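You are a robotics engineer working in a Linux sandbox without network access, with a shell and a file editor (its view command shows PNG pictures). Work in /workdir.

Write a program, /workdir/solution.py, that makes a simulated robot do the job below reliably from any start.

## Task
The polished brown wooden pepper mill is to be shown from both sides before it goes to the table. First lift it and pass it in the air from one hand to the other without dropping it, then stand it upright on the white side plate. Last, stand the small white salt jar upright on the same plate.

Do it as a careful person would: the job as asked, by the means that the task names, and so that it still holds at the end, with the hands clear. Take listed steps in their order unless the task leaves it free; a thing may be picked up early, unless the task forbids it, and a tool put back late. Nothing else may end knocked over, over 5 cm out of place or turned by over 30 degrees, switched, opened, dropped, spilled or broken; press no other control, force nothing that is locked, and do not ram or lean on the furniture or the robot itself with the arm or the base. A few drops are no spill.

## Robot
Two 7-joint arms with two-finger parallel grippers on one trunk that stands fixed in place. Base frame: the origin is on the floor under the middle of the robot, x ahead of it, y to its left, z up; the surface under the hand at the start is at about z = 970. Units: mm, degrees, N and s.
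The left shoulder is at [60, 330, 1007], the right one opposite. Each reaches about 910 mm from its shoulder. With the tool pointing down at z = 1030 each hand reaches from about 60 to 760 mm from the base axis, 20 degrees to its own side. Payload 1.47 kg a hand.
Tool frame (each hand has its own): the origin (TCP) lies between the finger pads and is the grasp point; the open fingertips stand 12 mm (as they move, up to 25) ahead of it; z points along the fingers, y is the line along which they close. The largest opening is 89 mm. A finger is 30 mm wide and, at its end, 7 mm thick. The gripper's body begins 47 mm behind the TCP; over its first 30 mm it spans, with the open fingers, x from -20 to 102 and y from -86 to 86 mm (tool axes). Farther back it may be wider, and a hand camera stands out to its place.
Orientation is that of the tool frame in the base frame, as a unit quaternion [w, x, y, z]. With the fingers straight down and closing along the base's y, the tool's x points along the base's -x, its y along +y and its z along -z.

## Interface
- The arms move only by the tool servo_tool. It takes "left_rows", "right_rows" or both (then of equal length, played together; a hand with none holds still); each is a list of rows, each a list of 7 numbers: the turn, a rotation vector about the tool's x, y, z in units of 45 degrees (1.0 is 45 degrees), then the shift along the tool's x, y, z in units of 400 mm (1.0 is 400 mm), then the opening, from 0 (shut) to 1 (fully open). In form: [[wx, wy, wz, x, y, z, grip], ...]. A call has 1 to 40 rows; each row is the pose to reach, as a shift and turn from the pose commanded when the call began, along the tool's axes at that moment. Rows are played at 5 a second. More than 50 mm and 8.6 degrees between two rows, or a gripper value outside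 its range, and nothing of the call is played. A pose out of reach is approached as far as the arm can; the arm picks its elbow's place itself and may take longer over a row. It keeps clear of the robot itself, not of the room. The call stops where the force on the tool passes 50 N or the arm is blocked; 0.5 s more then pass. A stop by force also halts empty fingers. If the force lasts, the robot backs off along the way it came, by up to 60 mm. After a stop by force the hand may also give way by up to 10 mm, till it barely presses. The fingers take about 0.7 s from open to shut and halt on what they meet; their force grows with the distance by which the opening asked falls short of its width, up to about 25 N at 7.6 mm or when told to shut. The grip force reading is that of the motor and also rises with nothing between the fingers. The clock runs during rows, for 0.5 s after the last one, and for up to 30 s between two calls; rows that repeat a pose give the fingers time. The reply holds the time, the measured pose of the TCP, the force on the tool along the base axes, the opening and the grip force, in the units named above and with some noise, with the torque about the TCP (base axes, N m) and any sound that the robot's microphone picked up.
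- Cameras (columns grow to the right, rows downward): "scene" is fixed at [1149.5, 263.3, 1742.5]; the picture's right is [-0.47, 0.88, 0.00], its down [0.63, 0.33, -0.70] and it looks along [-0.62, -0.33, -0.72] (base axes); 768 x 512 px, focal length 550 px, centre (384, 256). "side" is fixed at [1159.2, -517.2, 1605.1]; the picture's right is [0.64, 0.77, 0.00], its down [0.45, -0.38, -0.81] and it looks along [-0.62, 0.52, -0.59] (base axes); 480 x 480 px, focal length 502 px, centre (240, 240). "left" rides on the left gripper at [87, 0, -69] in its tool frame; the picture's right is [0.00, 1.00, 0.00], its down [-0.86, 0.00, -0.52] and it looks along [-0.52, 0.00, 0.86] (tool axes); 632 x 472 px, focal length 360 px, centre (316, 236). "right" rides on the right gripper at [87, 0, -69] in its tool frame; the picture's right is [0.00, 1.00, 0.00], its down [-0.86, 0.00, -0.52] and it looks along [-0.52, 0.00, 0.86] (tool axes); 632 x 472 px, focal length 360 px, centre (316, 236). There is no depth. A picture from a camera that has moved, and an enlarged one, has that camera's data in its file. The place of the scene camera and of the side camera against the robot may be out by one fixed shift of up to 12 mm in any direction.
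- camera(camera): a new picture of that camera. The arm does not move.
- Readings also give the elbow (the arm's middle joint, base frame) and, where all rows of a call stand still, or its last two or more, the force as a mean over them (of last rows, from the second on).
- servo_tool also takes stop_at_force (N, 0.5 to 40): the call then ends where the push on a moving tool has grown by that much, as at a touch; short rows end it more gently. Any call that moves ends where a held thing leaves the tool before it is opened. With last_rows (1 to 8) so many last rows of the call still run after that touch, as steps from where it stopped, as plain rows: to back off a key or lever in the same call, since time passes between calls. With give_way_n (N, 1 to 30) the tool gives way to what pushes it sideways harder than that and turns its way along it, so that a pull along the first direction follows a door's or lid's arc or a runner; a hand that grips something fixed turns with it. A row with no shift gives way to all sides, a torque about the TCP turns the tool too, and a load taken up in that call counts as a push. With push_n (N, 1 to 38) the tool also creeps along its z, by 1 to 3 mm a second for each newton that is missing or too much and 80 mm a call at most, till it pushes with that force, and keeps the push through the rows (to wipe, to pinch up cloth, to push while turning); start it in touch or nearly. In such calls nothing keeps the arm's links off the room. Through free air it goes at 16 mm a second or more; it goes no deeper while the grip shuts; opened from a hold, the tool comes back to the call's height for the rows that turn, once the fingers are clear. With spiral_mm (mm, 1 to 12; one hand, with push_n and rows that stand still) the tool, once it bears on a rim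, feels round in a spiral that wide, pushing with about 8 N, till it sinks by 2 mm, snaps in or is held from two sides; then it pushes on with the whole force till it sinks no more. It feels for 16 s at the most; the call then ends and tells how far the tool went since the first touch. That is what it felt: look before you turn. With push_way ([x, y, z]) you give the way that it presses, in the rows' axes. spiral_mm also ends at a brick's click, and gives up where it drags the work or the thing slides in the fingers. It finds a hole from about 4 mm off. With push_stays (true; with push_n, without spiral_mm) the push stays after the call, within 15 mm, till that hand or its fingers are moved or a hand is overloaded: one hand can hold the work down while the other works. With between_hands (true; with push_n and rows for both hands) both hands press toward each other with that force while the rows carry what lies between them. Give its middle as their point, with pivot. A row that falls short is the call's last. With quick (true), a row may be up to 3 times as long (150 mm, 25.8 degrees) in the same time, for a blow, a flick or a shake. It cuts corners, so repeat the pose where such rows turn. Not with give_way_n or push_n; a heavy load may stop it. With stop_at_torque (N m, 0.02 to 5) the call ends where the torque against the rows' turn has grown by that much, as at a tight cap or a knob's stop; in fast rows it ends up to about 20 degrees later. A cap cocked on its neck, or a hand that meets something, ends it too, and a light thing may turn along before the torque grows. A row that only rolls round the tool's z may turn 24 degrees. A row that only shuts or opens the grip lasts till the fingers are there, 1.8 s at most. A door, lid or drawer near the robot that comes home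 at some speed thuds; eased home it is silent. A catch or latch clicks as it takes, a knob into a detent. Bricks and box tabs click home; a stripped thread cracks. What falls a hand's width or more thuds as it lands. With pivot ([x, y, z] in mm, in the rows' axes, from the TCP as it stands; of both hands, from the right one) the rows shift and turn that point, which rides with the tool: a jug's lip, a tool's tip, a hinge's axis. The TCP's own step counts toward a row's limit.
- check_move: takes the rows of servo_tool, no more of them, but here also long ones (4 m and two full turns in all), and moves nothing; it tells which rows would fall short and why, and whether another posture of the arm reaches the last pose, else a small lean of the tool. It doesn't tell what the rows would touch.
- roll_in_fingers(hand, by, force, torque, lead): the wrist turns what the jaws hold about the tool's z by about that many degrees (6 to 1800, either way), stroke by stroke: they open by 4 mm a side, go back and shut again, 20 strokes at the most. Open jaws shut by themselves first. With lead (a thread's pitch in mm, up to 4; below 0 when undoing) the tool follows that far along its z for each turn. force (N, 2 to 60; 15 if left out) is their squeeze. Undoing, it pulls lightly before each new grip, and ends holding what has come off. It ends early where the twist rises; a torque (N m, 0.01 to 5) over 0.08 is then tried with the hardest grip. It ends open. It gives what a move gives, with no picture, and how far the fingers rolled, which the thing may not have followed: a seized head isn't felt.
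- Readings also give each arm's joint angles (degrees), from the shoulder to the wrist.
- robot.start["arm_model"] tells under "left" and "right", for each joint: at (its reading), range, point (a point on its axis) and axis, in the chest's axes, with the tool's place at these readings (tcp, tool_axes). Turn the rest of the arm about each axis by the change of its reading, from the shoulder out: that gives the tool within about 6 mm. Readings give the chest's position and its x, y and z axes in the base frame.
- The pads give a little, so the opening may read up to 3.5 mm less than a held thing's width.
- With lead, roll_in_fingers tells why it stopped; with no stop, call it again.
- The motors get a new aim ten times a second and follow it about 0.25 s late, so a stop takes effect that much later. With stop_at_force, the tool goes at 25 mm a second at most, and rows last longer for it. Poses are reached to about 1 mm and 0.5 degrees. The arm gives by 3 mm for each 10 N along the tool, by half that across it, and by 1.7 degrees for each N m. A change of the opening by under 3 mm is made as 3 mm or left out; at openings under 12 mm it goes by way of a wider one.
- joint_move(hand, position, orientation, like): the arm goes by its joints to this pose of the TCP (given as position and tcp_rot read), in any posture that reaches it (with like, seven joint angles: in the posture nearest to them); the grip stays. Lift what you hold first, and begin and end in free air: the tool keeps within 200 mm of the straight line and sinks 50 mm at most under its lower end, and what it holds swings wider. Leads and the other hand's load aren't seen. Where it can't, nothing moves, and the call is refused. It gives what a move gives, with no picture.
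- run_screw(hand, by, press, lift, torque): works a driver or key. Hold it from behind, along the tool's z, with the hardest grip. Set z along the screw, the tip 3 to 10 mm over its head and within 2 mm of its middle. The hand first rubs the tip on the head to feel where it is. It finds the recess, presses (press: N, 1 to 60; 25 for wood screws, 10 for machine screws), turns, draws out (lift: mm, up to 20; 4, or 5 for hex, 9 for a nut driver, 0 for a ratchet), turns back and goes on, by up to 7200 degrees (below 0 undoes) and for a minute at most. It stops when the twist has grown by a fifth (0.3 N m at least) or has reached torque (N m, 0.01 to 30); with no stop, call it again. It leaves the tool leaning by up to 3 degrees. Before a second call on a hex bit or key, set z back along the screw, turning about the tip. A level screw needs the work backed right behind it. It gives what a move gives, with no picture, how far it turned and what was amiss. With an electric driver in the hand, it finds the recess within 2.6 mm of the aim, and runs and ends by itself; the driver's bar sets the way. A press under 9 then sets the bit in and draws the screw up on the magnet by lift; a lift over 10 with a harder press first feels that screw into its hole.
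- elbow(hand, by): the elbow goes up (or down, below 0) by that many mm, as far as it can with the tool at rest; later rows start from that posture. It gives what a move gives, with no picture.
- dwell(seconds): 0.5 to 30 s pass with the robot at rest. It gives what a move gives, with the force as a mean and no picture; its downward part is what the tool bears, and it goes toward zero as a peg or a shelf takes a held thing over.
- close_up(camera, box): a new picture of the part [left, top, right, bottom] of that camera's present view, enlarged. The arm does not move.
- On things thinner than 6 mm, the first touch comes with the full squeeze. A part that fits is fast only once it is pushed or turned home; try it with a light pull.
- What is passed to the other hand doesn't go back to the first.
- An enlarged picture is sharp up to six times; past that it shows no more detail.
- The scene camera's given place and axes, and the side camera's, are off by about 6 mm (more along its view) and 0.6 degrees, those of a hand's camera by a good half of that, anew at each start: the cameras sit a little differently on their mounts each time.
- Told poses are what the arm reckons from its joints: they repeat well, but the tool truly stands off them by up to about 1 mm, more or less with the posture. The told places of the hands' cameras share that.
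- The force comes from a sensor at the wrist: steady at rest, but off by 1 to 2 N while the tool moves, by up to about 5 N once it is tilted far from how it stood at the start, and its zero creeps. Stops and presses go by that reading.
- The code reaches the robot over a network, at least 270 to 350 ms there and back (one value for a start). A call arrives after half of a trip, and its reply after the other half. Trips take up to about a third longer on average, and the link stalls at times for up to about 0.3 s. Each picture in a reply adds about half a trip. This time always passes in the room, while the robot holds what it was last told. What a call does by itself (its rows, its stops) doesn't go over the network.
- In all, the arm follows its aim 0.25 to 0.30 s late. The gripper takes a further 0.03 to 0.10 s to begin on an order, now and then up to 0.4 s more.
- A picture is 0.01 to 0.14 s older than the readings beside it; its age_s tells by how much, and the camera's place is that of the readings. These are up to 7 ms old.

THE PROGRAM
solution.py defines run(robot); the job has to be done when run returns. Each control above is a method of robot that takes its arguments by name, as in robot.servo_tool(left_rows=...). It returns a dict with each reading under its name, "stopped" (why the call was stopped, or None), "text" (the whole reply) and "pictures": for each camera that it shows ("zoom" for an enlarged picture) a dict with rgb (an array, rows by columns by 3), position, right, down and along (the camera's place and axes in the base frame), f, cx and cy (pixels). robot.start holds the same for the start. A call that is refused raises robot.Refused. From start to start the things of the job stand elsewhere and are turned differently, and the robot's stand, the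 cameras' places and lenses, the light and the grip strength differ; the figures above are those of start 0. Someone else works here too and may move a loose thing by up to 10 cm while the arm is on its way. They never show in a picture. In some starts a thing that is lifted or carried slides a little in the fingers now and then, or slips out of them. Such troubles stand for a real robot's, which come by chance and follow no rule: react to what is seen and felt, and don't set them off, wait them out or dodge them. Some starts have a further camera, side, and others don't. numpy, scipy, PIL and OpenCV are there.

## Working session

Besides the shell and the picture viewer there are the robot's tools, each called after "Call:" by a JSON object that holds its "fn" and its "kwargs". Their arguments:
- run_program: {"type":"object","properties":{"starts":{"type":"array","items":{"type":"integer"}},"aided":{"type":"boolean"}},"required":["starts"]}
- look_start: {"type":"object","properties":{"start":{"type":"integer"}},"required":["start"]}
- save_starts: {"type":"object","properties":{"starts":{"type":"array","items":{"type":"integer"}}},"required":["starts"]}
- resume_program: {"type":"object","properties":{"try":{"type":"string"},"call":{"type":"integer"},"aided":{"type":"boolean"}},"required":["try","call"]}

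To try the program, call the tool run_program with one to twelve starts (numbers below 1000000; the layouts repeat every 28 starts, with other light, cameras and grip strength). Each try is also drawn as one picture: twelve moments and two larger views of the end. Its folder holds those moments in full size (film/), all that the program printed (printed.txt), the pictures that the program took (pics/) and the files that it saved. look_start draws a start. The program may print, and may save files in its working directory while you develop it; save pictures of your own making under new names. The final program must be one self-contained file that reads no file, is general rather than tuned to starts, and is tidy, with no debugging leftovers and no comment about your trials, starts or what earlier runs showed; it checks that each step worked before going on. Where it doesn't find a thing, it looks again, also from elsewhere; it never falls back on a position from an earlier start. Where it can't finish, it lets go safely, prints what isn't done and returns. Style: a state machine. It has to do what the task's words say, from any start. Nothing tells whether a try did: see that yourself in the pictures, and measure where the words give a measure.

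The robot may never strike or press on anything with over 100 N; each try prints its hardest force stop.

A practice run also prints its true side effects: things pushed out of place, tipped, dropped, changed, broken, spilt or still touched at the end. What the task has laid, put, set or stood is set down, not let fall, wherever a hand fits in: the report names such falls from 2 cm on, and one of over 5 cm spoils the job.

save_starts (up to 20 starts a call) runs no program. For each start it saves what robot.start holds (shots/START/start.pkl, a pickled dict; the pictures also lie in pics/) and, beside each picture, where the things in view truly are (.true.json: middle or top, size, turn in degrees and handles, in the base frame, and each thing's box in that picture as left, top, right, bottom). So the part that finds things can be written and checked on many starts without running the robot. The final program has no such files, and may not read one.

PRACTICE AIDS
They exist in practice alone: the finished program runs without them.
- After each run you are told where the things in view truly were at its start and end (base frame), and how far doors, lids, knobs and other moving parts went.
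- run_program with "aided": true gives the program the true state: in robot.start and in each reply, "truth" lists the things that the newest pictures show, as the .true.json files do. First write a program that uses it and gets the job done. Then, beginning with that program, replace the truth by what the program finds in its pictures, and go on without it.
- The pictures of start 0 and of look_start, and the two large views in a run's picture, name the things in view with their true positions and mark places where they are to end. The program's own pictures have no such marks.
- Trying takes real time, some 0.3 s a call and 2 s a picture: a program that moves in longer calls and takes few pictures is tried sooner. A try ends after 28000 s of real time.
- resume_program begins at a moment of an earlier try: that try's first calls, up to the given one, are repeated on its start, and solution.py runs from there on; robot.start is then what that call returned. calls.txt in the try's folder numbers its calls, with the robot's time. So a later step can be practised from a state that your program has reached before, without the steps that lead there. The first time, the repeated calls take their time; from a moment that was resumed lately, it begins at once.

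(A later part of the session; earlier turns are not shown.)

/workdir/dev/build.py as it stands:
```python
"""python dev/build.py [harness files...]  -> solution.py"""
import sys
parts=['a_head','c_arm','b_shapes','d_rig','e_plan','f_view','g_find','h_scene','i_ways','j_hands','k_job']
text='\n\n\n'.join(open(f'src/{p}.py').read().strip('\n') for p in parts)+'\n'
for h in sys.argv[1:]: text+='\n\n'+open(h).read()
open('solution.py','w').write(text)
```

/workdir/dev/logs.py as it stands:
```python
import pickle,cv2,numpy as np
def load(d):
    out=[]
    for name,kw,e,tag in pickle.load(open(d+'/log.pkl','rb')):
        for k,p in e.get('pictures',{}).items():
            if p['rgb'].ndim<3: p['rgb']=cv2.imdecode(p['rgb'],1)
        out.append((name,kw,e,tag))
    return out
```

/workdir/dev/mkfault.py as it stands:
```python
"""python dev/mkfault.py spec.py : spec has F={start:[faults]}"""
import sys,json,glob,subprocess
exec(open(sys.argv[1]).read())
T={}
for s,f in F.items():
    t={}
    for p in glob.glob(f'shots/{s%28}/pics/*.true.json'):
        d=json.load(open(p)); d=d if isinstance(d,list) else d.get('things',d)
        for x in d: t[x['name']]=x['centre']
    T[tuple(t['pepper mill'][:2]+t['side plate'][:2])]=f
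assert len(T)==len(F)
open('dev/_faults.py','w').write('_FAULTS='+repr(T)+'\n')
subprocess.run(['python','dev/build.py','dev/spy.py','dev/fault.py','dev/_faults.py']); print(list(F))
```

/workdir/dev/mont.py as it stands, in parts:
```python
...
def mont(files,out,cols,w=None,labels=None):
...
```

```bash
cd /workdir && cat > dev/f1.py <<'E'
F={0:[('drop','LIFT','pepper',1,0.4,True)],
   1:[('drop','LIFT','pepper',1,0.8,True)],
   2:[('drop','PRESENT','pepper',1,0.5,True)],
   3:[('drop','CARRY','pepper',1,0.4,True)],
   4:[('drop','CARRY','pepper',1,0.9,True)],
   5:[('drop','SET_DOWN','pepper',2,0.4,True)],
   6:[('drop','LIFT','salt',1,0.8,True)],
   7:[('drop','CARRY','salt',1,0.5,True)],
   8:[('drop','CARRY','salt',1,0.3,True)],
   9:[('drop','SET_DOWN','salt',2,0.2,True)],
   10:[('drop','PRESENT','pepper',1,0.7,True),('noside',)],
   11:[('drop','CARRY','salt',1,0.45,True),('noside',)]}
E
python dev/mkfault.py dev/f1.py && python -c "import solution"
```

```text
[0, 1, 2, 3, 4, 5, 6, 7, 8, 9, 10, 11]
```

Call:
{"fn": "run_program", "kwargs": {"starts": [0,1,2,3,4,5,6,7,8,9,10,11], "aided": true}}

```text
start 0: the program ran to its end; ended at 205 s after 124 calls; force stops 0; side effects: none; picture: runs/012_start0/film.png
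truly, at the start (base frame, mm): pepper mill middle [440.0, 9.0, 1060.0], turned -51.0 degrees; side plate middle [838.0, -118.0, 980.0], turned 134.0 degrees; salt jar middle [703.0, 170.0, 1013.0], turned 52.0 degrees
truly, at the end (base frame, mm): pepper mill middle [870.0, -107.0, 1066.0], turned -133.0 degrees; side plate middle [838.0, -118.0, 980.0], turned 134.0 degrees; salt jar middle [801.0, -133.0, 1019.0], turned 30.0 degrees
FAULTS [('drop', 'LIFT', 'pepper', 1, 0.4, True)]
Trouble in LIFT: the pepper mill has slipped out of the fingers
Done: the pepper mill was passed, and it stands on the plate with the salt jar.

start 1: the program ran to its end; ended at 168 s after 57 calls; force stops 0; side effects: pepper mill tipped; pepper mill is still touched; pepper mill was dropped, not set down; picture: runs/012_start1/film.png
truly, at the start (base frame, mm): pepper mill middle [255.0, -74.0, 1060.0], turned 133.0 degrees; side plate middle [534.0, 80.0, 980.0], turned 126.0 degrees; salt jar middle [368.0, -115.0, 1013.0], turned -124.0 degrees; lid middle [368.0, -115.0, 1051.0], turned -124.0 degrees; lid middle [554.0, -323.0, 1064.0], turned -45.0 degrees; spice jar middle [554.0, -323.0, 1020.0], turned -45.0 degrees
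truly, at the end (base frame, mm): pepper mill middle [106.0, 1.0, 765.0], turned 65.0 degrees; side plate middle [534.0, 80.0, 980.0], turned 126.0 degrees; salt jar middle [368.0, -115.0, 1013.0], turned -124.0 degrees; lid middle [554.0, -323.0, 1064.0], turned -45.0 degrees; lid middle [368.0, -115.0, 1051.0], turned -124.0 degrees; spice jar middle [554.0, -323.0, 1020.0], turned -45.0 degrees
FAULTS [('drop', 'LIFT', 'pepper', 1, 0.8, True)]
Trouble in LIFT: the pepper mill has slipped out of the fingers
The pepper mill is nowhere to be seen.
Not done: passing the pepper mill to the other hand; standing the pepper mill on the plate; standing the salt jar on the plate.

start 2: the program ran to its end; ended at 161 s after 89 calls; force stops 0; side effects: pepper mill tipped; paprika tipped; paprika was pushed out of place; pepper mill was dropped, not set down; picture: runs/012_start2/film.png
truly, at the start (base frame, mm): pepper mill middle [506.0, -314.0, 1060.0], turned -108.0 degrees; side plate middle [645.0, 78.0, 980.0], turned 139.0 degrees; salt jar middle [437.0, -27.0, 1013.0], turned 7.0 degrees; lid middle [437.0, -27.0, 1051.0], turned 7.0 degrees
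truly, at the end (base frame, mm): pepper mill middle [607.0, -355.0, 996.0], turned 43.0 degrees; side plate middle [645.0, 78.0, 980.0], turned 139.0 degrees; salt jar middle [437.0, -27.0, 1013.0], turned 7.0 degrees; lid middle [437.0, -27.0, 1051.0], turned 7.0 degrees
FAULTS [('drop', 'PRESENT', 'pepper', 1, 0.5, True)]
Trouble in PRESENT: the pepper mill has slipped out of the fingers
Trouble in APPROACH: the right arm finds no clear way
Trouble in APPROACH: the left arm finds no clear way
Trouble in APPROACH: the right arm finds no clear way
Trouble in APPROACH: the left arm finds no clear way
Trouble in APPROACH: the right arm finds no clear way
Trouble in APPROACH: the left arm finds no clear way
Trouble in APPROACH: the right arm finds no clear way
Trouble in APPROACH: the left arm finds no clear way
Trouble in APPROACH: the right arm finds no clear way
Trouble in APPROACH: the left arm finds no clear way
Trouble in APPROACH: the right arm finds no clear way
Trouble in APPROACH: the left arm finds no clear way
Not done: passing the pepper mill to the other hand; standing the pepper mill on the plate; standing the salt jar on the plate.

start 3: the program ran to its end; ended at 230 s after 126 calls; force stops 0; side effects: none; picture: runs/012_start3/film.png
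truly, at the start (base frame, mm): pepper mill middle [377.0, 170.0, 1060.0], turned 67.0 degrees; side plate middle [803.0, 40.0, 980.0], turned 4.0 degrees; salt jar middle [404.0, 4.0, 1013.0], turned -148.0 degrees; lid middle [404.0, 4.0, 1051.0], turned -148.0 degrees; lid middle [658.0, -148.0, 1064.0], turned -45.0 degrees; spice jar middle [658.0, -148.0, 1020.0], turned -45.0 degrees
truly, at the end (base frame, mm): pepper mill middle [837.0, 28.0, 1066.0], turned -135.0 degrees; side plate middle [803.0, 40.0, 980.0], turned 4.0 degrees; salt jar middle [767.0, 55.0, 1019.0], turned -97.0 degrees
FAULTS [('drop', 'CARRY', 'pepper', 1, 0.4, True)]
Trouble in CARRY: the pepper mill has slipped out of the fingers
Done: the pepper mill was passed, and it stands on the plate with the salt jar.

start 4: the program ran to its end; ended at 186 s after 106 calls; force stops 0; side effects: pepper mill tipped; pepper mill was dropped, not set down; picture: runs/012_start4/film.png
truly, at the start (base frame, mm): pepper mill middle [283.0, 68.0, 1060.0], turned 170.0 degrees; side plate middle [632.0, 67.0, 980.0], turned 59.0 degrees; salt jar middle [473.0, 272.0, 1013.0], turned -164.0 degrees; lid middle [506.0, -110.0, 1064.0], turned -45.0 degrees; spice jar middle [506.0, -110.0, 1020.0], turned -45.0 degrees; lid middle [473.0, 272.0, 1051.0], turned -164.0 degrees
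truly, at the end (base frame, mm): pepper mill middle [730.0, -22.0, 1008.0], turned -124.0 degrees; side plate middle [632.0, 67.0, 980.0], turned 59.0 degrees; salt jar middle [473.0, 272.0, 1013.0], turned -164.0 degrees; lid middle [473.0, 272.0, 1051.0], turned -164.0 degrees; lid middle [506.0, -110.0, 1064.0], turned -45.0 degrees; spice jar middle [506.0, -110.0, 1020.0], turned -45.0 degrees
FAULTS [('drop', 'CARRY', 'pepper', 1, 0.9, True)]
Trouble in CARRY: the pepper mill has slipped out of the fingers
Trouble in APPROACH: the left arm finds no clear way
Trouble in APPROACH: the left arm finds no clear way
Trouble in APPROACH: the left arm finds no clear way
Trouble in APPROACH: the left arm finds no clear way
Trouble in APPROACH: the left arm finds no clear way
Trouble in APPROACH: the left arm finds no clear way
Trouble in APPROACH: the left arm finds no clear way
Trouble in APPROACH: the left arm finds no clear way
Trouble in APPROACH: the left arm finds no clear way
Trouble in APPROACH: the left arm finds no clear way
Trouble in APPROACH: the left arm finds no clear way
Trouble in APPROACH: the left arm finds no clear way
Not done: standing the pepper mill on the plate; standing the salt jar on the plate.

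start 5: the program ran to its end; ended at 157 s after 98 calls; force stops 0; side effects: pepper mill was dropped, not set down; picture: runs/012_start5/film.png
truly, at the start (base frame, mm): pepper mill middle [341.0, -89.0, 1060.0], turned 47.0 degrees; side plate middle [620.0, 205.0, 980.0], turned 101.0 degrees; salt jar middle [379.0, 14.0, 1013.0], turned 127.0 degrees; lid middle [379.0, 14.0, 1051.0], turned 127.0 degrees; lid middle [556.0, -89.0, 1064.0], turned -45.0 degrees; spice jar middle [556.0, -89.0, 1020.0], turned -45.0 degrees
truly, at the end (base frame, mm): pepper mill middle [643.0, 232.0, 1066.0], turned 108.0 degrees; side plate middle [620.0, 205.0, 980.0], turned 101.0 degrees; salt jar middle [599.0, 176.0, 1019.0], turned 77.0 degrees; lid middle [599.0, 176.0, 1058.0], turned 77.0 degrees; lid middle [556.0, -89.0, 1064.0], turned -45.0 degrees
truly, parts that move: island drawer slides from 0 (shut) to 410 (open) mm: 0 at the start, 0 to 0 on the way, 0 at the end
FAULTS [('drop', 'SET_DOWN', 'pepper', 2, 0.4, True)]
Done: the pepper mill was passed, and it stands on the plate with the salt jar.

start 6: the program ran to its end; ended at 190 s after 125 calls; force stops 0; side effects: none; picture: runs/012_start6/film.png
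truly, at the start (base frame, mm): pepper mill middle [455.0, -146.0, 1060.0], turned -122.0 degrees; side plate middle [728.0, 210.0, 980.0], turned -45.0 degrees; salt jar middle [474.0, 241.0, 1013.0], turned 60.0 degrees; lid middle [559.0, -92.0, 1064.0], turned -45.0 degrees; spice jar middle [559.0, -92.0, 1020.0], turned -45.0 degrees; lid middle [474.0, 241.0, 1051.0], turned 60.0 degrees
truly, at the end (base frame, mm): pepper mill middle [761.0, 202.0, 1066.0], turned -67.0 degrees; side plate middle [728.0, 210.0, 980.0], turned -45.0 degrees; salt jar middle [689.0, 217.0, 1019.0], turned 90.0 degrees; lid middle [559.0, -92.0, 1064.0], turned -45.0 degrees
FAULTS [('drop', 'LIFT', 'salt', 1, 0.8, True)]
Trouble in LIFT: the salt jar has slipped out of the fingers
Done: the pepper mill was passed, and it stands on the plate with the salt jar.

start 7: the program ran to its end; ended at 205 s after 126 calls; force stops 0; side effects: none; picture: runs/012_start7/film.png
truly, at the start (base frame, mm): pepper mill middle [433.0, -243.0, 1060.0], turned 119.0 degrees; side plate middle [845.0, -98.0, 980.0], turned 81.0 degrees; salt jar middle [581.0, 175.0, 1013.0], turned -41.0 degrees; lid middle [581.0, 175.0, 1051.0], turned -41.0 degrees; lid middle [670.0, -274.0, 1064.0], turned -45.0 degrees; spice jar middle [670.0, -274.0, 1020.0], turned -45.0 degrees
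truly, at the end (base frame, mm): pepper mill middle [884.0, -93.0, 1066.0], turned 27.0 degrees; side plate middle [845.0, -98.0, 980.0], turned 81.0 degrees; salt jar middle [822.0, -105.0, 1019.0], turned -84.0 degrees
FAULTS [('drop', 'CARRY', 'salt', 1, 0.5, True)]
Trouble in CARRY: the salt jar has slipped out of the fingers
Done: the pepper mill was passed, and it stands on the plate with the salt jar.

start 8: the program ran to its end; ended at 255 s after 143 calls; force stops 0; side effects: salt tipped; salt was dropped, not set down; salt jar was let fall 19 cm into its place; picture: runs/012_start8/film.png
truly, at the start (base frame, mm): pepper mill middle [429.0, 58.0, 1060.0], turned 15.0 degrees; side plate middle [750.0, -28.0, 980.0], turned 150.0 degrees; salt jar middle [356.0, -184.0, 1013.0], turned 116.0 degrees; lid middle [356.0, -184.0, 1051.0], turned 116.0 degrees; lid middle [641.0, -245.0, 1064.0], turned -45.0 degrees; spice jar middle [641.0, -245.0, 1020.0], turned -45.0 degrees
truly, at the end (base frame, mm): pepper mill middle [782.0, -43.0, 1066.0], turned 91.0 degrees; side plate middle [750.0, -28.0, 980.0], turned 150.0 degrees; salt jar middle [482.0, -99.0, 994.0], turned 136.0 degrees; lid middle [641.0, -245.0, 1064.0], turned -45.0 degrees
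truly, parts that move: island drawer slides from 0 (shut) to 410 (open) mm: 0 at the start, 0 to 0 on the way, 0 at the end
FAULTS [('drop', 'CARRY', 'salt', 1, 0.3, True)]
Trouble in CARRY: the salt jar has slipped out of the fingers
Trouble in APPROACH: the left arm finds no clear way
Trouble in APPROACH: the right arm finds no clear way
Trouble in APPROACH: the left arm finds no clear way
Trouble in APPROACH: the right arm finds no clear way
Trouble in APPROACH: the left arm finds no clear way
Trouble in APPROACH: the right arm finds no clear way
Trouble in APPROACH: the left arm finds no clear way
Trouble in APPROACH: the right arm finds no clear way
Trouble in APPROACH: the left arm finds no clear way
Trouble in APPROACH: the right arm finds no clear way
Trouble in APPROACH: the left arm finds no clear way
Trouble in APPROACH: the right arm finds no clear way
Not done: standing the salt jar on the plate.

start 9: the program ran to its end; ended at 203 s after 132 calls; force stops 0; side effects: salt was dropped, not set down; salt jar was let fall 11 cm into its place; picture: runs/012_start9/film.png
truly, at the start (base frame, mm): pepper mill middle [458.0, -218.0, 1060.0], turned -17.0 degrees; side plate middle [617.0, -22.0, 980.0], turned -69.0 degrees; salt jar middle [314.0, -89.0, 1013.0], turned -146.0 degrees; lid middle [314.0, -89.0, 1051.0], turned -146.0 degrees; lid middle [567.0, -239.0, 1064.0], turned -45.0 degrees; spice jar middle [567.0, -239.0, 1020.0], turned -45.0 degrees
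truly, at the end (base frame, mm): pepper mill middle [648.0, -41.0, 1066.0], turned 70.0 degrees; side plate middle [617.0, -22.0, 980.0], turned -69.0 degrees; salt jar middle [593.0, -5.0, 1019.0], turned -57.0 degrees; lid middle [567.0, -239.0, 1064.0], turned -45.0 degrees; spice jar middle [567.0, -239.0, 1020.0], turned -45.0 degrees
FAULTS [('drop', 'SET_DOWN', 'salt', 2, 0.2, True)]
Trouble in SET_DOWN: the salt jar has slipped out of the fingers
Done: the pepper mill was passed, and it stands on the plate with the salt jar.

start 10: the program ran to its end; ended at 216 s after 106 calls; force stops 0; side effects: none; picture: runs/012_start10/film.png
truly, at the start (base frame, mm): pepper mill middle [436.0, 81.0, 1060.0], turned 164.0 degrees; side plate middle [653.0, 45.0, 980.0], turned 23.0 degrees; salt jar middle [506.0, -238.0, 1013.0], turned -1.0 degrees; lid middle [506.0, -238.0, 1051.0], turned -1.0 degrees; lid middle [650.0, -254.0, 1064.0], turned -45.0 degrees
truly, at the end (base frame, mm): pepper mill middle [688.0, 28.0, 1066.0], turned -61.0 degrees; side plate middle [653.0, 45.0, 980.0], turned 23.0 degrees; salt jar middle [618.0, 57.0, 1019.0], turned 40.0 degrees; lid middle [650.0, -254.0, 1064.0], turned -45.0 degrees
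FAULTS [('drop', 'PRESENT', 'pepper', 1, 0.7, True), ('noside',)]
Trouble in PRESENT: the pepper mill has slipped out of the fingers
Done: the pepper mill was passed, and it stands on the plate with the salt jar.

start 11: the program ran to its end; ended at 214 s after 107 calls; force stops 0; side effects: none; picture: runs/012_start11/film.png
truly, at the start (base frame, mm): pepper mill middle [257.0, -8.0, 1060.0], turned -16.0 degrees; side plate middle [691.0, 148.0, 980.0], turned -48.0 degrees; salt jar middle [398.0, 112.0, 1013.0], turned -160.0 degrees; lid middle [398.0, 112.0, 1051.0], turned -160.0 degrees; lid middle [667.0, -139.0, 1064.0], turned -45.0 degrees; spice jar middle [667.0, -139.0, 1020.0], turned -45.0 degrees
truly, at the end (base frame, mm): pepper mill middle [721.0, 173.0, 1066.0], turned -24.0 degrees; side plate middle [691.0, 148.0, 980.0], turned -48.0 degrees; salt jar middle [667.0, 125.0, 1019.0], turned -8.0 degrees
FAULTS [('drop', 'CARRY', 'salt', 1, 0.45, True), ('noside',)]
Trouble in CARRY: the salt jar has slipped out of the fingers
Done: the pepper mill was passed, and it stands on the plate with the salt jar.
```

```bash
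cd /workdir && for s in 2 4 8; do echo "#### $s"; grep -n -A32 "FAULT drop" runs/012_start$s/dbg.txt | cut -c1-210; done; echo; grep -A14 "FAULT drop" runs/012_start5/dbg.txt | cut -c1-210
```

```text
#### 2
45:   FAULT drop PRESENT pepper
46-  #25 servo_tool right t=42.9 p=[559.4, -163.7, 1248.4] q=[18, -6, -15, 92, 40, 75, -69] F=[0.1, 0.0, 0.0] w=0.0 g=22.0 stop=None ['heard: thud']
47-Trouble in PRESENT: the pepper mill has slipped out of the fingers
48-== RECOVER #25 t=42.9 ('pepper mill', 'right', Grip(height=142, pitch=45, short=3, cost=0.0))
49-  #26 dwell left t=45.7 p=[339.7, 329.8, 1369.7] q=[-12, -57, -10, 120, 39, 71, -48] F=[0.1, -0.2, -0.3] w=88.8 g=0.0 stop=None 
50-  #26 dwell right t=45.7 p=[559.5, -163.7, 1248.4] q=[18, -6, -15, 92, 40, 75, -69] F=[0.1, 0.1, -0.1] w=0.0 g=22.0 stop=None 
51-  #27 servo_tool right t=47.9 p=[559.5, -163.7, 1248.4] q=[18, -6, -15, 92, 40, 75, -69] F=[0.0, 0.0, -0.1] w=88.8 g=0.0 stop=None 
52-  #28 servo_tool right t=50.3 p=[537.3, -219.5, 1308.2] q=[15, -5, -20, 80, 41, 89, -68] F=[0.2, 0.2, -0.3] w=88.8 g=0.1 stop=None 
53-== SURVEY #28 t=50.3 ('pepper mill', 'right', Grip(height=142, pitch=45, short=3, cost=0.0))
54-   plan right of 1: cost 0.5 az 30 at [340.0, -330.0, 1370.0] 0.0s
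55-  #29 servo_tool right t=52.8 p=[339.4, -329.7, 1369.5] q=[-5, -58, -11, 121, 34, 68, -44] F=[-0.3, -0.3, -0.6] w=88.8 g=0.0 stop=None 
56-   see side plate: [639.0, 78.0, 980.0] ax  ev 2.60 err 3.4 truth-diff [-6.0, -0.0, 0.0] tilt 0 0.1s
57-   see pepper mill: [603.0, -355.0, 998.0] ax [0.67, -0.74, -0.0] ev 1.46 err 3.3 truth-diff [-4.0, 0.0, 2.0] tilt 92 16.1s
58-   NEWS pepper mill
59-   see spice jar: NONE 0.2s
60-   see salt jar: [433.0, -26.0, 1014.0] ax  ev 1.23 err 3.2 truth-diff [-4.0, 1.0, 1.0] tilt 0 0.0s
61-== CHOOSE #33 t=52.8 ('pepper mill', 'right', Grip(height=142, pitch=45, short=3, cost=0.0))
62-   hold pepper mill right Grip(height=78, pitch=18, short=9, cost=0.0) salt side right 0.7s
63-== APPROACH #33 t=52.8 ('pepper mill', 'right', Grip(height=78, pitch=18, short=9, cost=0.0))
64-   plan right of 3: None 0.0s
65-Trouble in APPROACH: the right arm finds no clear way
66-== RECOVER #33 t=52.8 ('pepper mill', 'right', Grip(height=78, pitch=18, short=9, cost=0.0))
67-  #34 dwell left t=75.1 p=[339.7, 329.9, 1369.7] q=[-12, -57, -10, 120, 39, 71, -48] F=[0.8, 0.0, -0.6] w=88.8 g=0.1 stop=None 
68-  #34 dwell right t=75.1 p=[339.5, -329.8, 1369.9] q=[-5, -58, -11, 121, 34, 68, -44] F=[0.0, 0.0, -0.3] w=88.8 g=0.1 stop=None 
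69-== SURVEY #34 t=75.1 ('pepper mill', 'right', Grip(height=78, pitch=18, short=9, cost=0.0))
70-   see side plate: [639.0, 77.0, 980.0] ax  ev 2.60 err 3.4 truth-diff [-6.0, -1.0, 0.0] tilt 0 0.0s
71-   see pepper mill: [601.0, -353.0, 999.0] ax [0.67, -0.74, -0.0] ev 1.49 err 3.3 truth-diff [-6.0, 2.0, 3.0] tilt 92 1.7s
72-   see spice jar: NONE 0.2s
73-   see salt jar: [433.0, -25.0, 1014.0] ax  ev 1.26 err 3.2 truth-diff [-4.0, 2.0, 1.0] tilt 0 0.0s
74-== CHOOSE #38 t=75.1 ('pepper mill', 'right', Grip(height=78, pitch=18, short=9, cost=0.0))
75-   hold pepper mill left Grip(height=78, pitch=18, short=9, cost=0.0) salt side right 0.8s
76-== APPROACH #38 t=75.1 ('pepper mill', 'left', Grip(height=78, pitch=18, short=9, cost=0.0))
77-   plan left of 3: None 0.0s
#### 4
68:   FAULT drop CARRY pepper
69-  #41 servo_tool left t=69.4 p=[638.7, 71.7, 1183.5] q=[54, -3, -30, 111, 88, 18, -95] F=[0.3, 0.1, 1.4] w=0.0 g=22.9 stop=None 
70-Trouble in CARRY: the pepper mill has slipped out of the fingers
71-== RECOVER #41 t=69.4 ('pepper mill', 'left', Grip(height=78, pitch=18, short=3, cost=4.0))
72-  #42 dwell left t=72.2 p=[638.7, 71.6, 1183.5] q=[54, -3, -30, 111, 88, 18, -95] F=[0.3, 0.2, 1.4] w=0.0 g=22.4 stop=None 
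73-  #42 dwell right t=72.2 p=[340.2, -330.3, 1368.9] q=[0, -59, -12, 122, 30, 65, -41] F=[-0.4, -0.3, 0.0] w=88.8 g=0.1 stop=None 
74-  #43 servo_tool left t=74.3 p=[638.7, 71.7, 1183.5] q=[54, -3, -30, 111, 88, 18, -95] F=[0.2, 0.2, 1.5] w=88.8 g=0.1 stop=None 
75-  #44 servo_tool left t=76.7 p=[580.3, 127.6, 1209.8] q=[51, -20, -27, 124, 70, 15, -84] F=[0.4, 0.1, 1.2] w=88.8 g=0.0 stop=None 
76-  #45 servo_tool left t=78.2 p=[580.7, 126.6, 1220.6] q=[50, -20, -26, 124, 67, 16, -81] F=[0.4, 0.4, 1.4] w=88.8 g=0.0 stop=None 
77-== SURVEY #45 t=78.2 ('pepper mill', 'left', Grip(height=78, pitch=18, short=3, cost=4.0))
78-   plan left of 1: cost 0.5 az -30 at [340.0, 330.0, 1370.0] 0.0s
79-  #46 servo_tool left t=81.2 p=[339.0, 328.6, 1371.0] q=[6, -60, -13, 122, 24, 63, -36] F=[0.3, 0.4, 1.0] w=88.8 g=0.0 stop=None 
80-   see side plate: [629.0, 68.0, 980.0] ax  ev 1.77 err 3.4 truth-diff [-3.0, 1.0, 0.0] tilt 0 0.0s
81-   see pepper mill: [733.0, -22.0, 1004.0] ax [0.82, -0.55, -0.14] ev 1.21 err 3.3 truth-diff [3.0, 0.0, -4.0] tilt 103 16.4s
82-   NEWS pepper mill
83-   see spice jar: [505.0, -109.0, 1021.0] ax  ev 1.22 err 3.3 truth-diff [-1.0, 1.0, 1.0] tilt 0 0.0s
84-   see salt jar: [472.0, 274.0, 1014.0] ax  ev 1.14 err 3.3 truth-diff [-1.0, 2.0, 1.0] tilt 0 0.0s
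85-== CHOOSE #50 t=81.2 ('pepper mill', 'left', Grip(height=78, pitch=18, short=3, cost=4.0))
86-   hold pepper mill left Grip(height=78, pitch=18, short=9, cost=0.0) salt side right 0.6s
87-== APPROACH #50 t=81.2 ('pepper mill', 'left', Grip(height=78, pitch=18, short=9, cost=0.0))
88-   plan left of 3: None 0.0s
89-Trouble in APPROACH: the left arm finds no clear way
90-== RECOVER #50 t=81.2 ('pepper mill', 'left', Grip(height=78, pitch=18, short=9, cost=0.0))
91-  #51 dwell left t=103.1 p=[339.2, 328.6, 1371.4] q=[6, -60, -13, 122, 24, 63, -36] F=[0.0, 0.3, 1.2] w=88.8 g=0.0 stop=None 
92-  #51 dwell right t=103.1 p=[340.2, -330.2, 1368.9] q=[0, -59, -12, 122, 30, 65, -41] F=[-0.2, 0.0, -0.1] w=88.8 g=0.1 stop=None 
93-== SURVEY #51 t=103.1 ('pepper mill', 'left', Grip(height=78, pitch=18, short=9, cost=0.0))
94-   see side plate: [630.0, 68.0, 980.0] ax  ev 2.42 err 3.4 truth-diff [-2.0, 1.0, 0.0] tilt 0 0.0s
95-   see pepper mill: [730.0, -20.0, 1004.0] ax [0.82, -0.55, -0.14] ev 1.30 err 3.3 truth-diff [0.0, 2.0, -4.0] tilt 103 1.7s
96-   see spice jar: [504.0, -109.0, 1022.0] ax  ev 1.19 err 3.3 truth-diff [-2.0, 1.0, 2.0] tilt 0 0.0s
97-   see salt jar: [472.0, 274.0, 1015.0] ax  ev 1.14 err 3.3 truth-diff [-1.0, 2.0, 2.0] tilt 0 0.0s
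98-== CHOOSE #55 t=103.1 ('pepper mill', 'left', Grip(height=78, pitch=18, short=9, cost=0.0))
99-   hold pepper mill left Grip(height=78, pitch=18, short=9, cost=0.0) salt side right 0.7s
100-== APPROACH #55 t=103.1 ('pepper mill', 'left', Grip(height=78, pitch=18, short=9, cost=0.0))
#### 8
117:   FAULT drop CARRY salt
118-  #79 servo_tool left t=133.2 p=[499.1, -114.6, 1258.9] q=[44, -4, -1, 100, 21, 32, -25] F=[-0.7, 0.5, 0.3] w=0.0 g=22.0 stop=None 
119-Trouble in CARRY: the salt jar has slipped out of the fingers
120-== RECOVER #79 t=133.2 ('salt jar', 'left', Grip(height=50, pitch=35, short=4, cost=0.3))
121-  #80 dwell left t=136.0 p=[499.1, -114.6, 1259.0] q=[44, -4, -1, 100, 21, 32, -25] F=[-0.7, 0.3, 0.5] w=0.0 g=21.6 stop=None 
122-  #80 dwell right t=136.0 p=[340.1, -329.1, 1369.6] q=[14, -62, -15, 123, 16, 60, -30] F=[0.2, -0.2, -4.3] w=88.8 g=0.1 stop=None 
123-  #81 servo_tool left t=138.2 p=[499.1, -114.6, 1259.0] q=[44, -4, -1, 100, 21, 32, -25] F=[-0.8, 0.3, 0.2] w=88.8 g=0.0 stop=None 
124-  #82 servo_tool left t=140.8 p=[460.1, -57.4, 1308.5] q=[43, -15, -2, 103, 20, 40, -24] F=[-0.3, 0.5, 0.2] w=88.8 g=0.1 stop=None 
125-== SURVEY #82 t=140.8 ('salt jar', 'left', Grip(height=50, pitch=35, short=4, cost=0.3))
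126-   plan left of 1: cost 0.5 az -30 at [340.0, 330.0, 1370.0] 0.0s
127-  #83 servo_tool left t=144.2 p=[339.2, 330.0, 1371.1] q=[24, -65, -17, 123, 6, 59, -23] F=[0.2, 0.6, 0.1] w=88.8 g=0.2 stop=None 
128-   see side plate: [750.0, -30.0, 980.0] ax  ev 2.45 err 3.6 truth-diff [-0.0, -2.0, -0.0] tilt 0 0.1s
129-   see pepper mill: [781.0, -44.0, 1066.0] ax  ev 1.91 err 3.6 truth-diff [-1.0, -1.0, 0.0] tilt 0 0.1s
130-   see spice jar: [641.0, -247.0, 1021.0] ax  ev 0.83 err 3.5 truth-diff [0.0, -2.0, 1.0] tilt 0 0.0s
131-   see salt jar: [483.0, -100.0, 996.0] ax [0.69, 0.73, -0.0] ev 1.04 err 3.3 truth-diff [1.0, -1.0, 2.0] tilt 90 25.2s
132-   NEWS salt jar
133-== CHOOSE #87 t=144.2 ('salt jar', 'left', Grip(height=50, pitch=35, short=4, cost=0.3))
134-   hold salt jar left Grip(height=42, pitch=25, short=9, cost=0.0) salt side left 0.1s
135-== APPROACH #87 t=144.2 ('salt jar', 'left', Grip(height=42, pitch=25, short=9, cost=0.0))
136-   plan left of 3: None 0.0s
137-Trouble in APPROACH: the left arm finds no clear way
138-== RECOVER #87 t=144.2 ('salt jar', 'left', Grip(height=42, pitch=25, short=9, cost=0.0))
139-  #88 dwell left t=175.0 p=[339.6, 329.7, 1371.1] q=[24, -65, -17, 123, 6, 59, -23] F=[0.3, 0.5, 0.1] w=88.8 g=0.2 stop=None 
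140-  #88 dwell right t=175.0 p=[340.1, -329.1, 1369.6] q=[14, -62, -15, 123, 16, 60, -30] F=[1.2, -0.6, -4.4] w=88.8 g=0.1 stop=None 
141-== SURVEY #88 t=175.0 ('salt jar', 'left', Grip(height=42, pitch=25, short=9, cost=0.0))
142-   see side plate: [749.0, -31.0, 980.0] ax  ev 2.45 err 3.6 truth-diff [-1.0, -3.0, -0.0] tilt 0 0.0s
143-   see pepper mill: [780.0, -44.0, 1066.0] ax  ev 1.84 err 3.6 truth-diff [-2.0, -1.0, 0.0] tilt 0 0.0s
144-   see spice jar: [642.0, -246.0, 1022.0] ax  ev 0.81 err 3.5 truth-diff [1.0, -1.0, 2.0] tilt 0 0.0s
145-   see salt jar: [483.0, -102.0, 997.0] ax [0.69, 0.73, -0.0] ev 1.13 err 3.3 truth-diff [1.0, -3.0, 3.0] tilt 90 1.4s
146-== CHOOSE #92 t=175.0 ('salt jar', 'left', Grip(height=42, pitch=25, short=9, cost=0.0))
147-   hold salt jar right Grip(height=42, pitch=25, short=9, cost=0.0) salt side left 0.1s
148-== APPROACH #92 t=175.0 ('salt jar', 'right', Grip(height=42, pitch=25, short=9, cost=0.0))
149-   plan right of 3: None 0.0s

   FAULT drop SET_DOWN pepper
  #47 servo_tool left t=80.6 p=[646.9, 229.0, 1131.0] q=[96, -34, -70, 130, 44, -20, -72] F=[-0.2, 0.9, -0.6] w=46.8 g=27.9 stop=None 
  #48 servo_tool left t=82.3 p=[646.7, 229.0, 1130.9] q=[96, -34, -70, 130, 44, -20, -72] F=[-0.3, 0.8, 0.0] w=46.8 g=28.0 stop=stopped in row 4 (left hand): the force on the tool changed by as much as was aske
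   see side plate: [615.0, 205.0, 980.0] ax  ev 1.57 err 4.8 truth-diff [-5.0, 0.0, 0.0] tilt 0 0.0s
   see spice jar: [553.0, -89.0, 1021.0] ax  ev 1.06 err 4.2 truth-diff [-3.0, 0.0, 1.0] tilt 0 0.0s
   see salt jar: [373.0, 11.0, 1014.0] ax  ev 0.92 err 4.3 truth-diff [-6.0, -3.0, 1.0] tilt 0 0.0s
   inhand pepper mill ev -0.17 shift [-3.2, 1.4, -10.3] swing 0.0 tilt 0.3 truth-diff [-0.0, -0.0, 68.0] tilt 1 1.1s
  #53 servo_tool left t=87.7 p=[646.5, 229.0, 1131.1] q=[96, -34, -70, 130, 44, -20, -72] F=[-0.1, 0.5, -0.6] w=88.8 g=0.0 stop=None 
  #54 servo_tool left t=90.2 p=[572.7, 262.0, 1157.3] q=[62, -36, -42, 142, 50, -10, -71] F=[0.3, 0.6, -0.3] w=88.8 g=0.1 stop=None 
  #55 servo_tool left t=92.1 p=[573.4, 263.5, 1219.6] q=[40, -31, -26, 135, 47, 4, -61] F=[-0.1, 0.6, -0.6] w=88.8 g=0.2 stop=None 
== SURVEY #55 t=92.1 ('pepper mill', 'left', Grip(height=78, pitch=18, short=3, cost=4.0))
   plan left of 1: cost 0.6 az -30 at [340.0, 330.0, 1370.0] 0.0s
  #56 servo_tool left t=95.3 p=[340.9, 329.5, 1370.2] q=[8, -60, -14, 122, 23, 62, -36] F=[0.2, 0.7, -0.2] w=88.8 g=0.1 stop=None 
   see side plate: [621.0, 205.0, 980.0] ax  ev 2.44 err 3.4 truth-diff [1.0, -0.0, 0.0] tilt 0 0.1s
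   see pepper mill: [644.0, 230.0, 1066.0] ax  ev 2.08 err 3.4 truth-diff [1.0, -2.0, 0.0] tilt 0 0.1s
```

```bash
cd /workdir && python - <<'E'
import sys; sys.path.insert(0,'dev')
from logs import load; from mont import mont
ims=[]
for s in (2,4,8):
    L=load(f'runs/012_start{s}')
    P=[(k,p['rgb']) for n,kw,e,t in L for k,p in e.get('pictures',{}).items()][-4:]
    ims+=[p[...,::-1].copy() for k,p in P]
mont(ims,'view/a.png',4,480)
E
```

```text
(no output)
```

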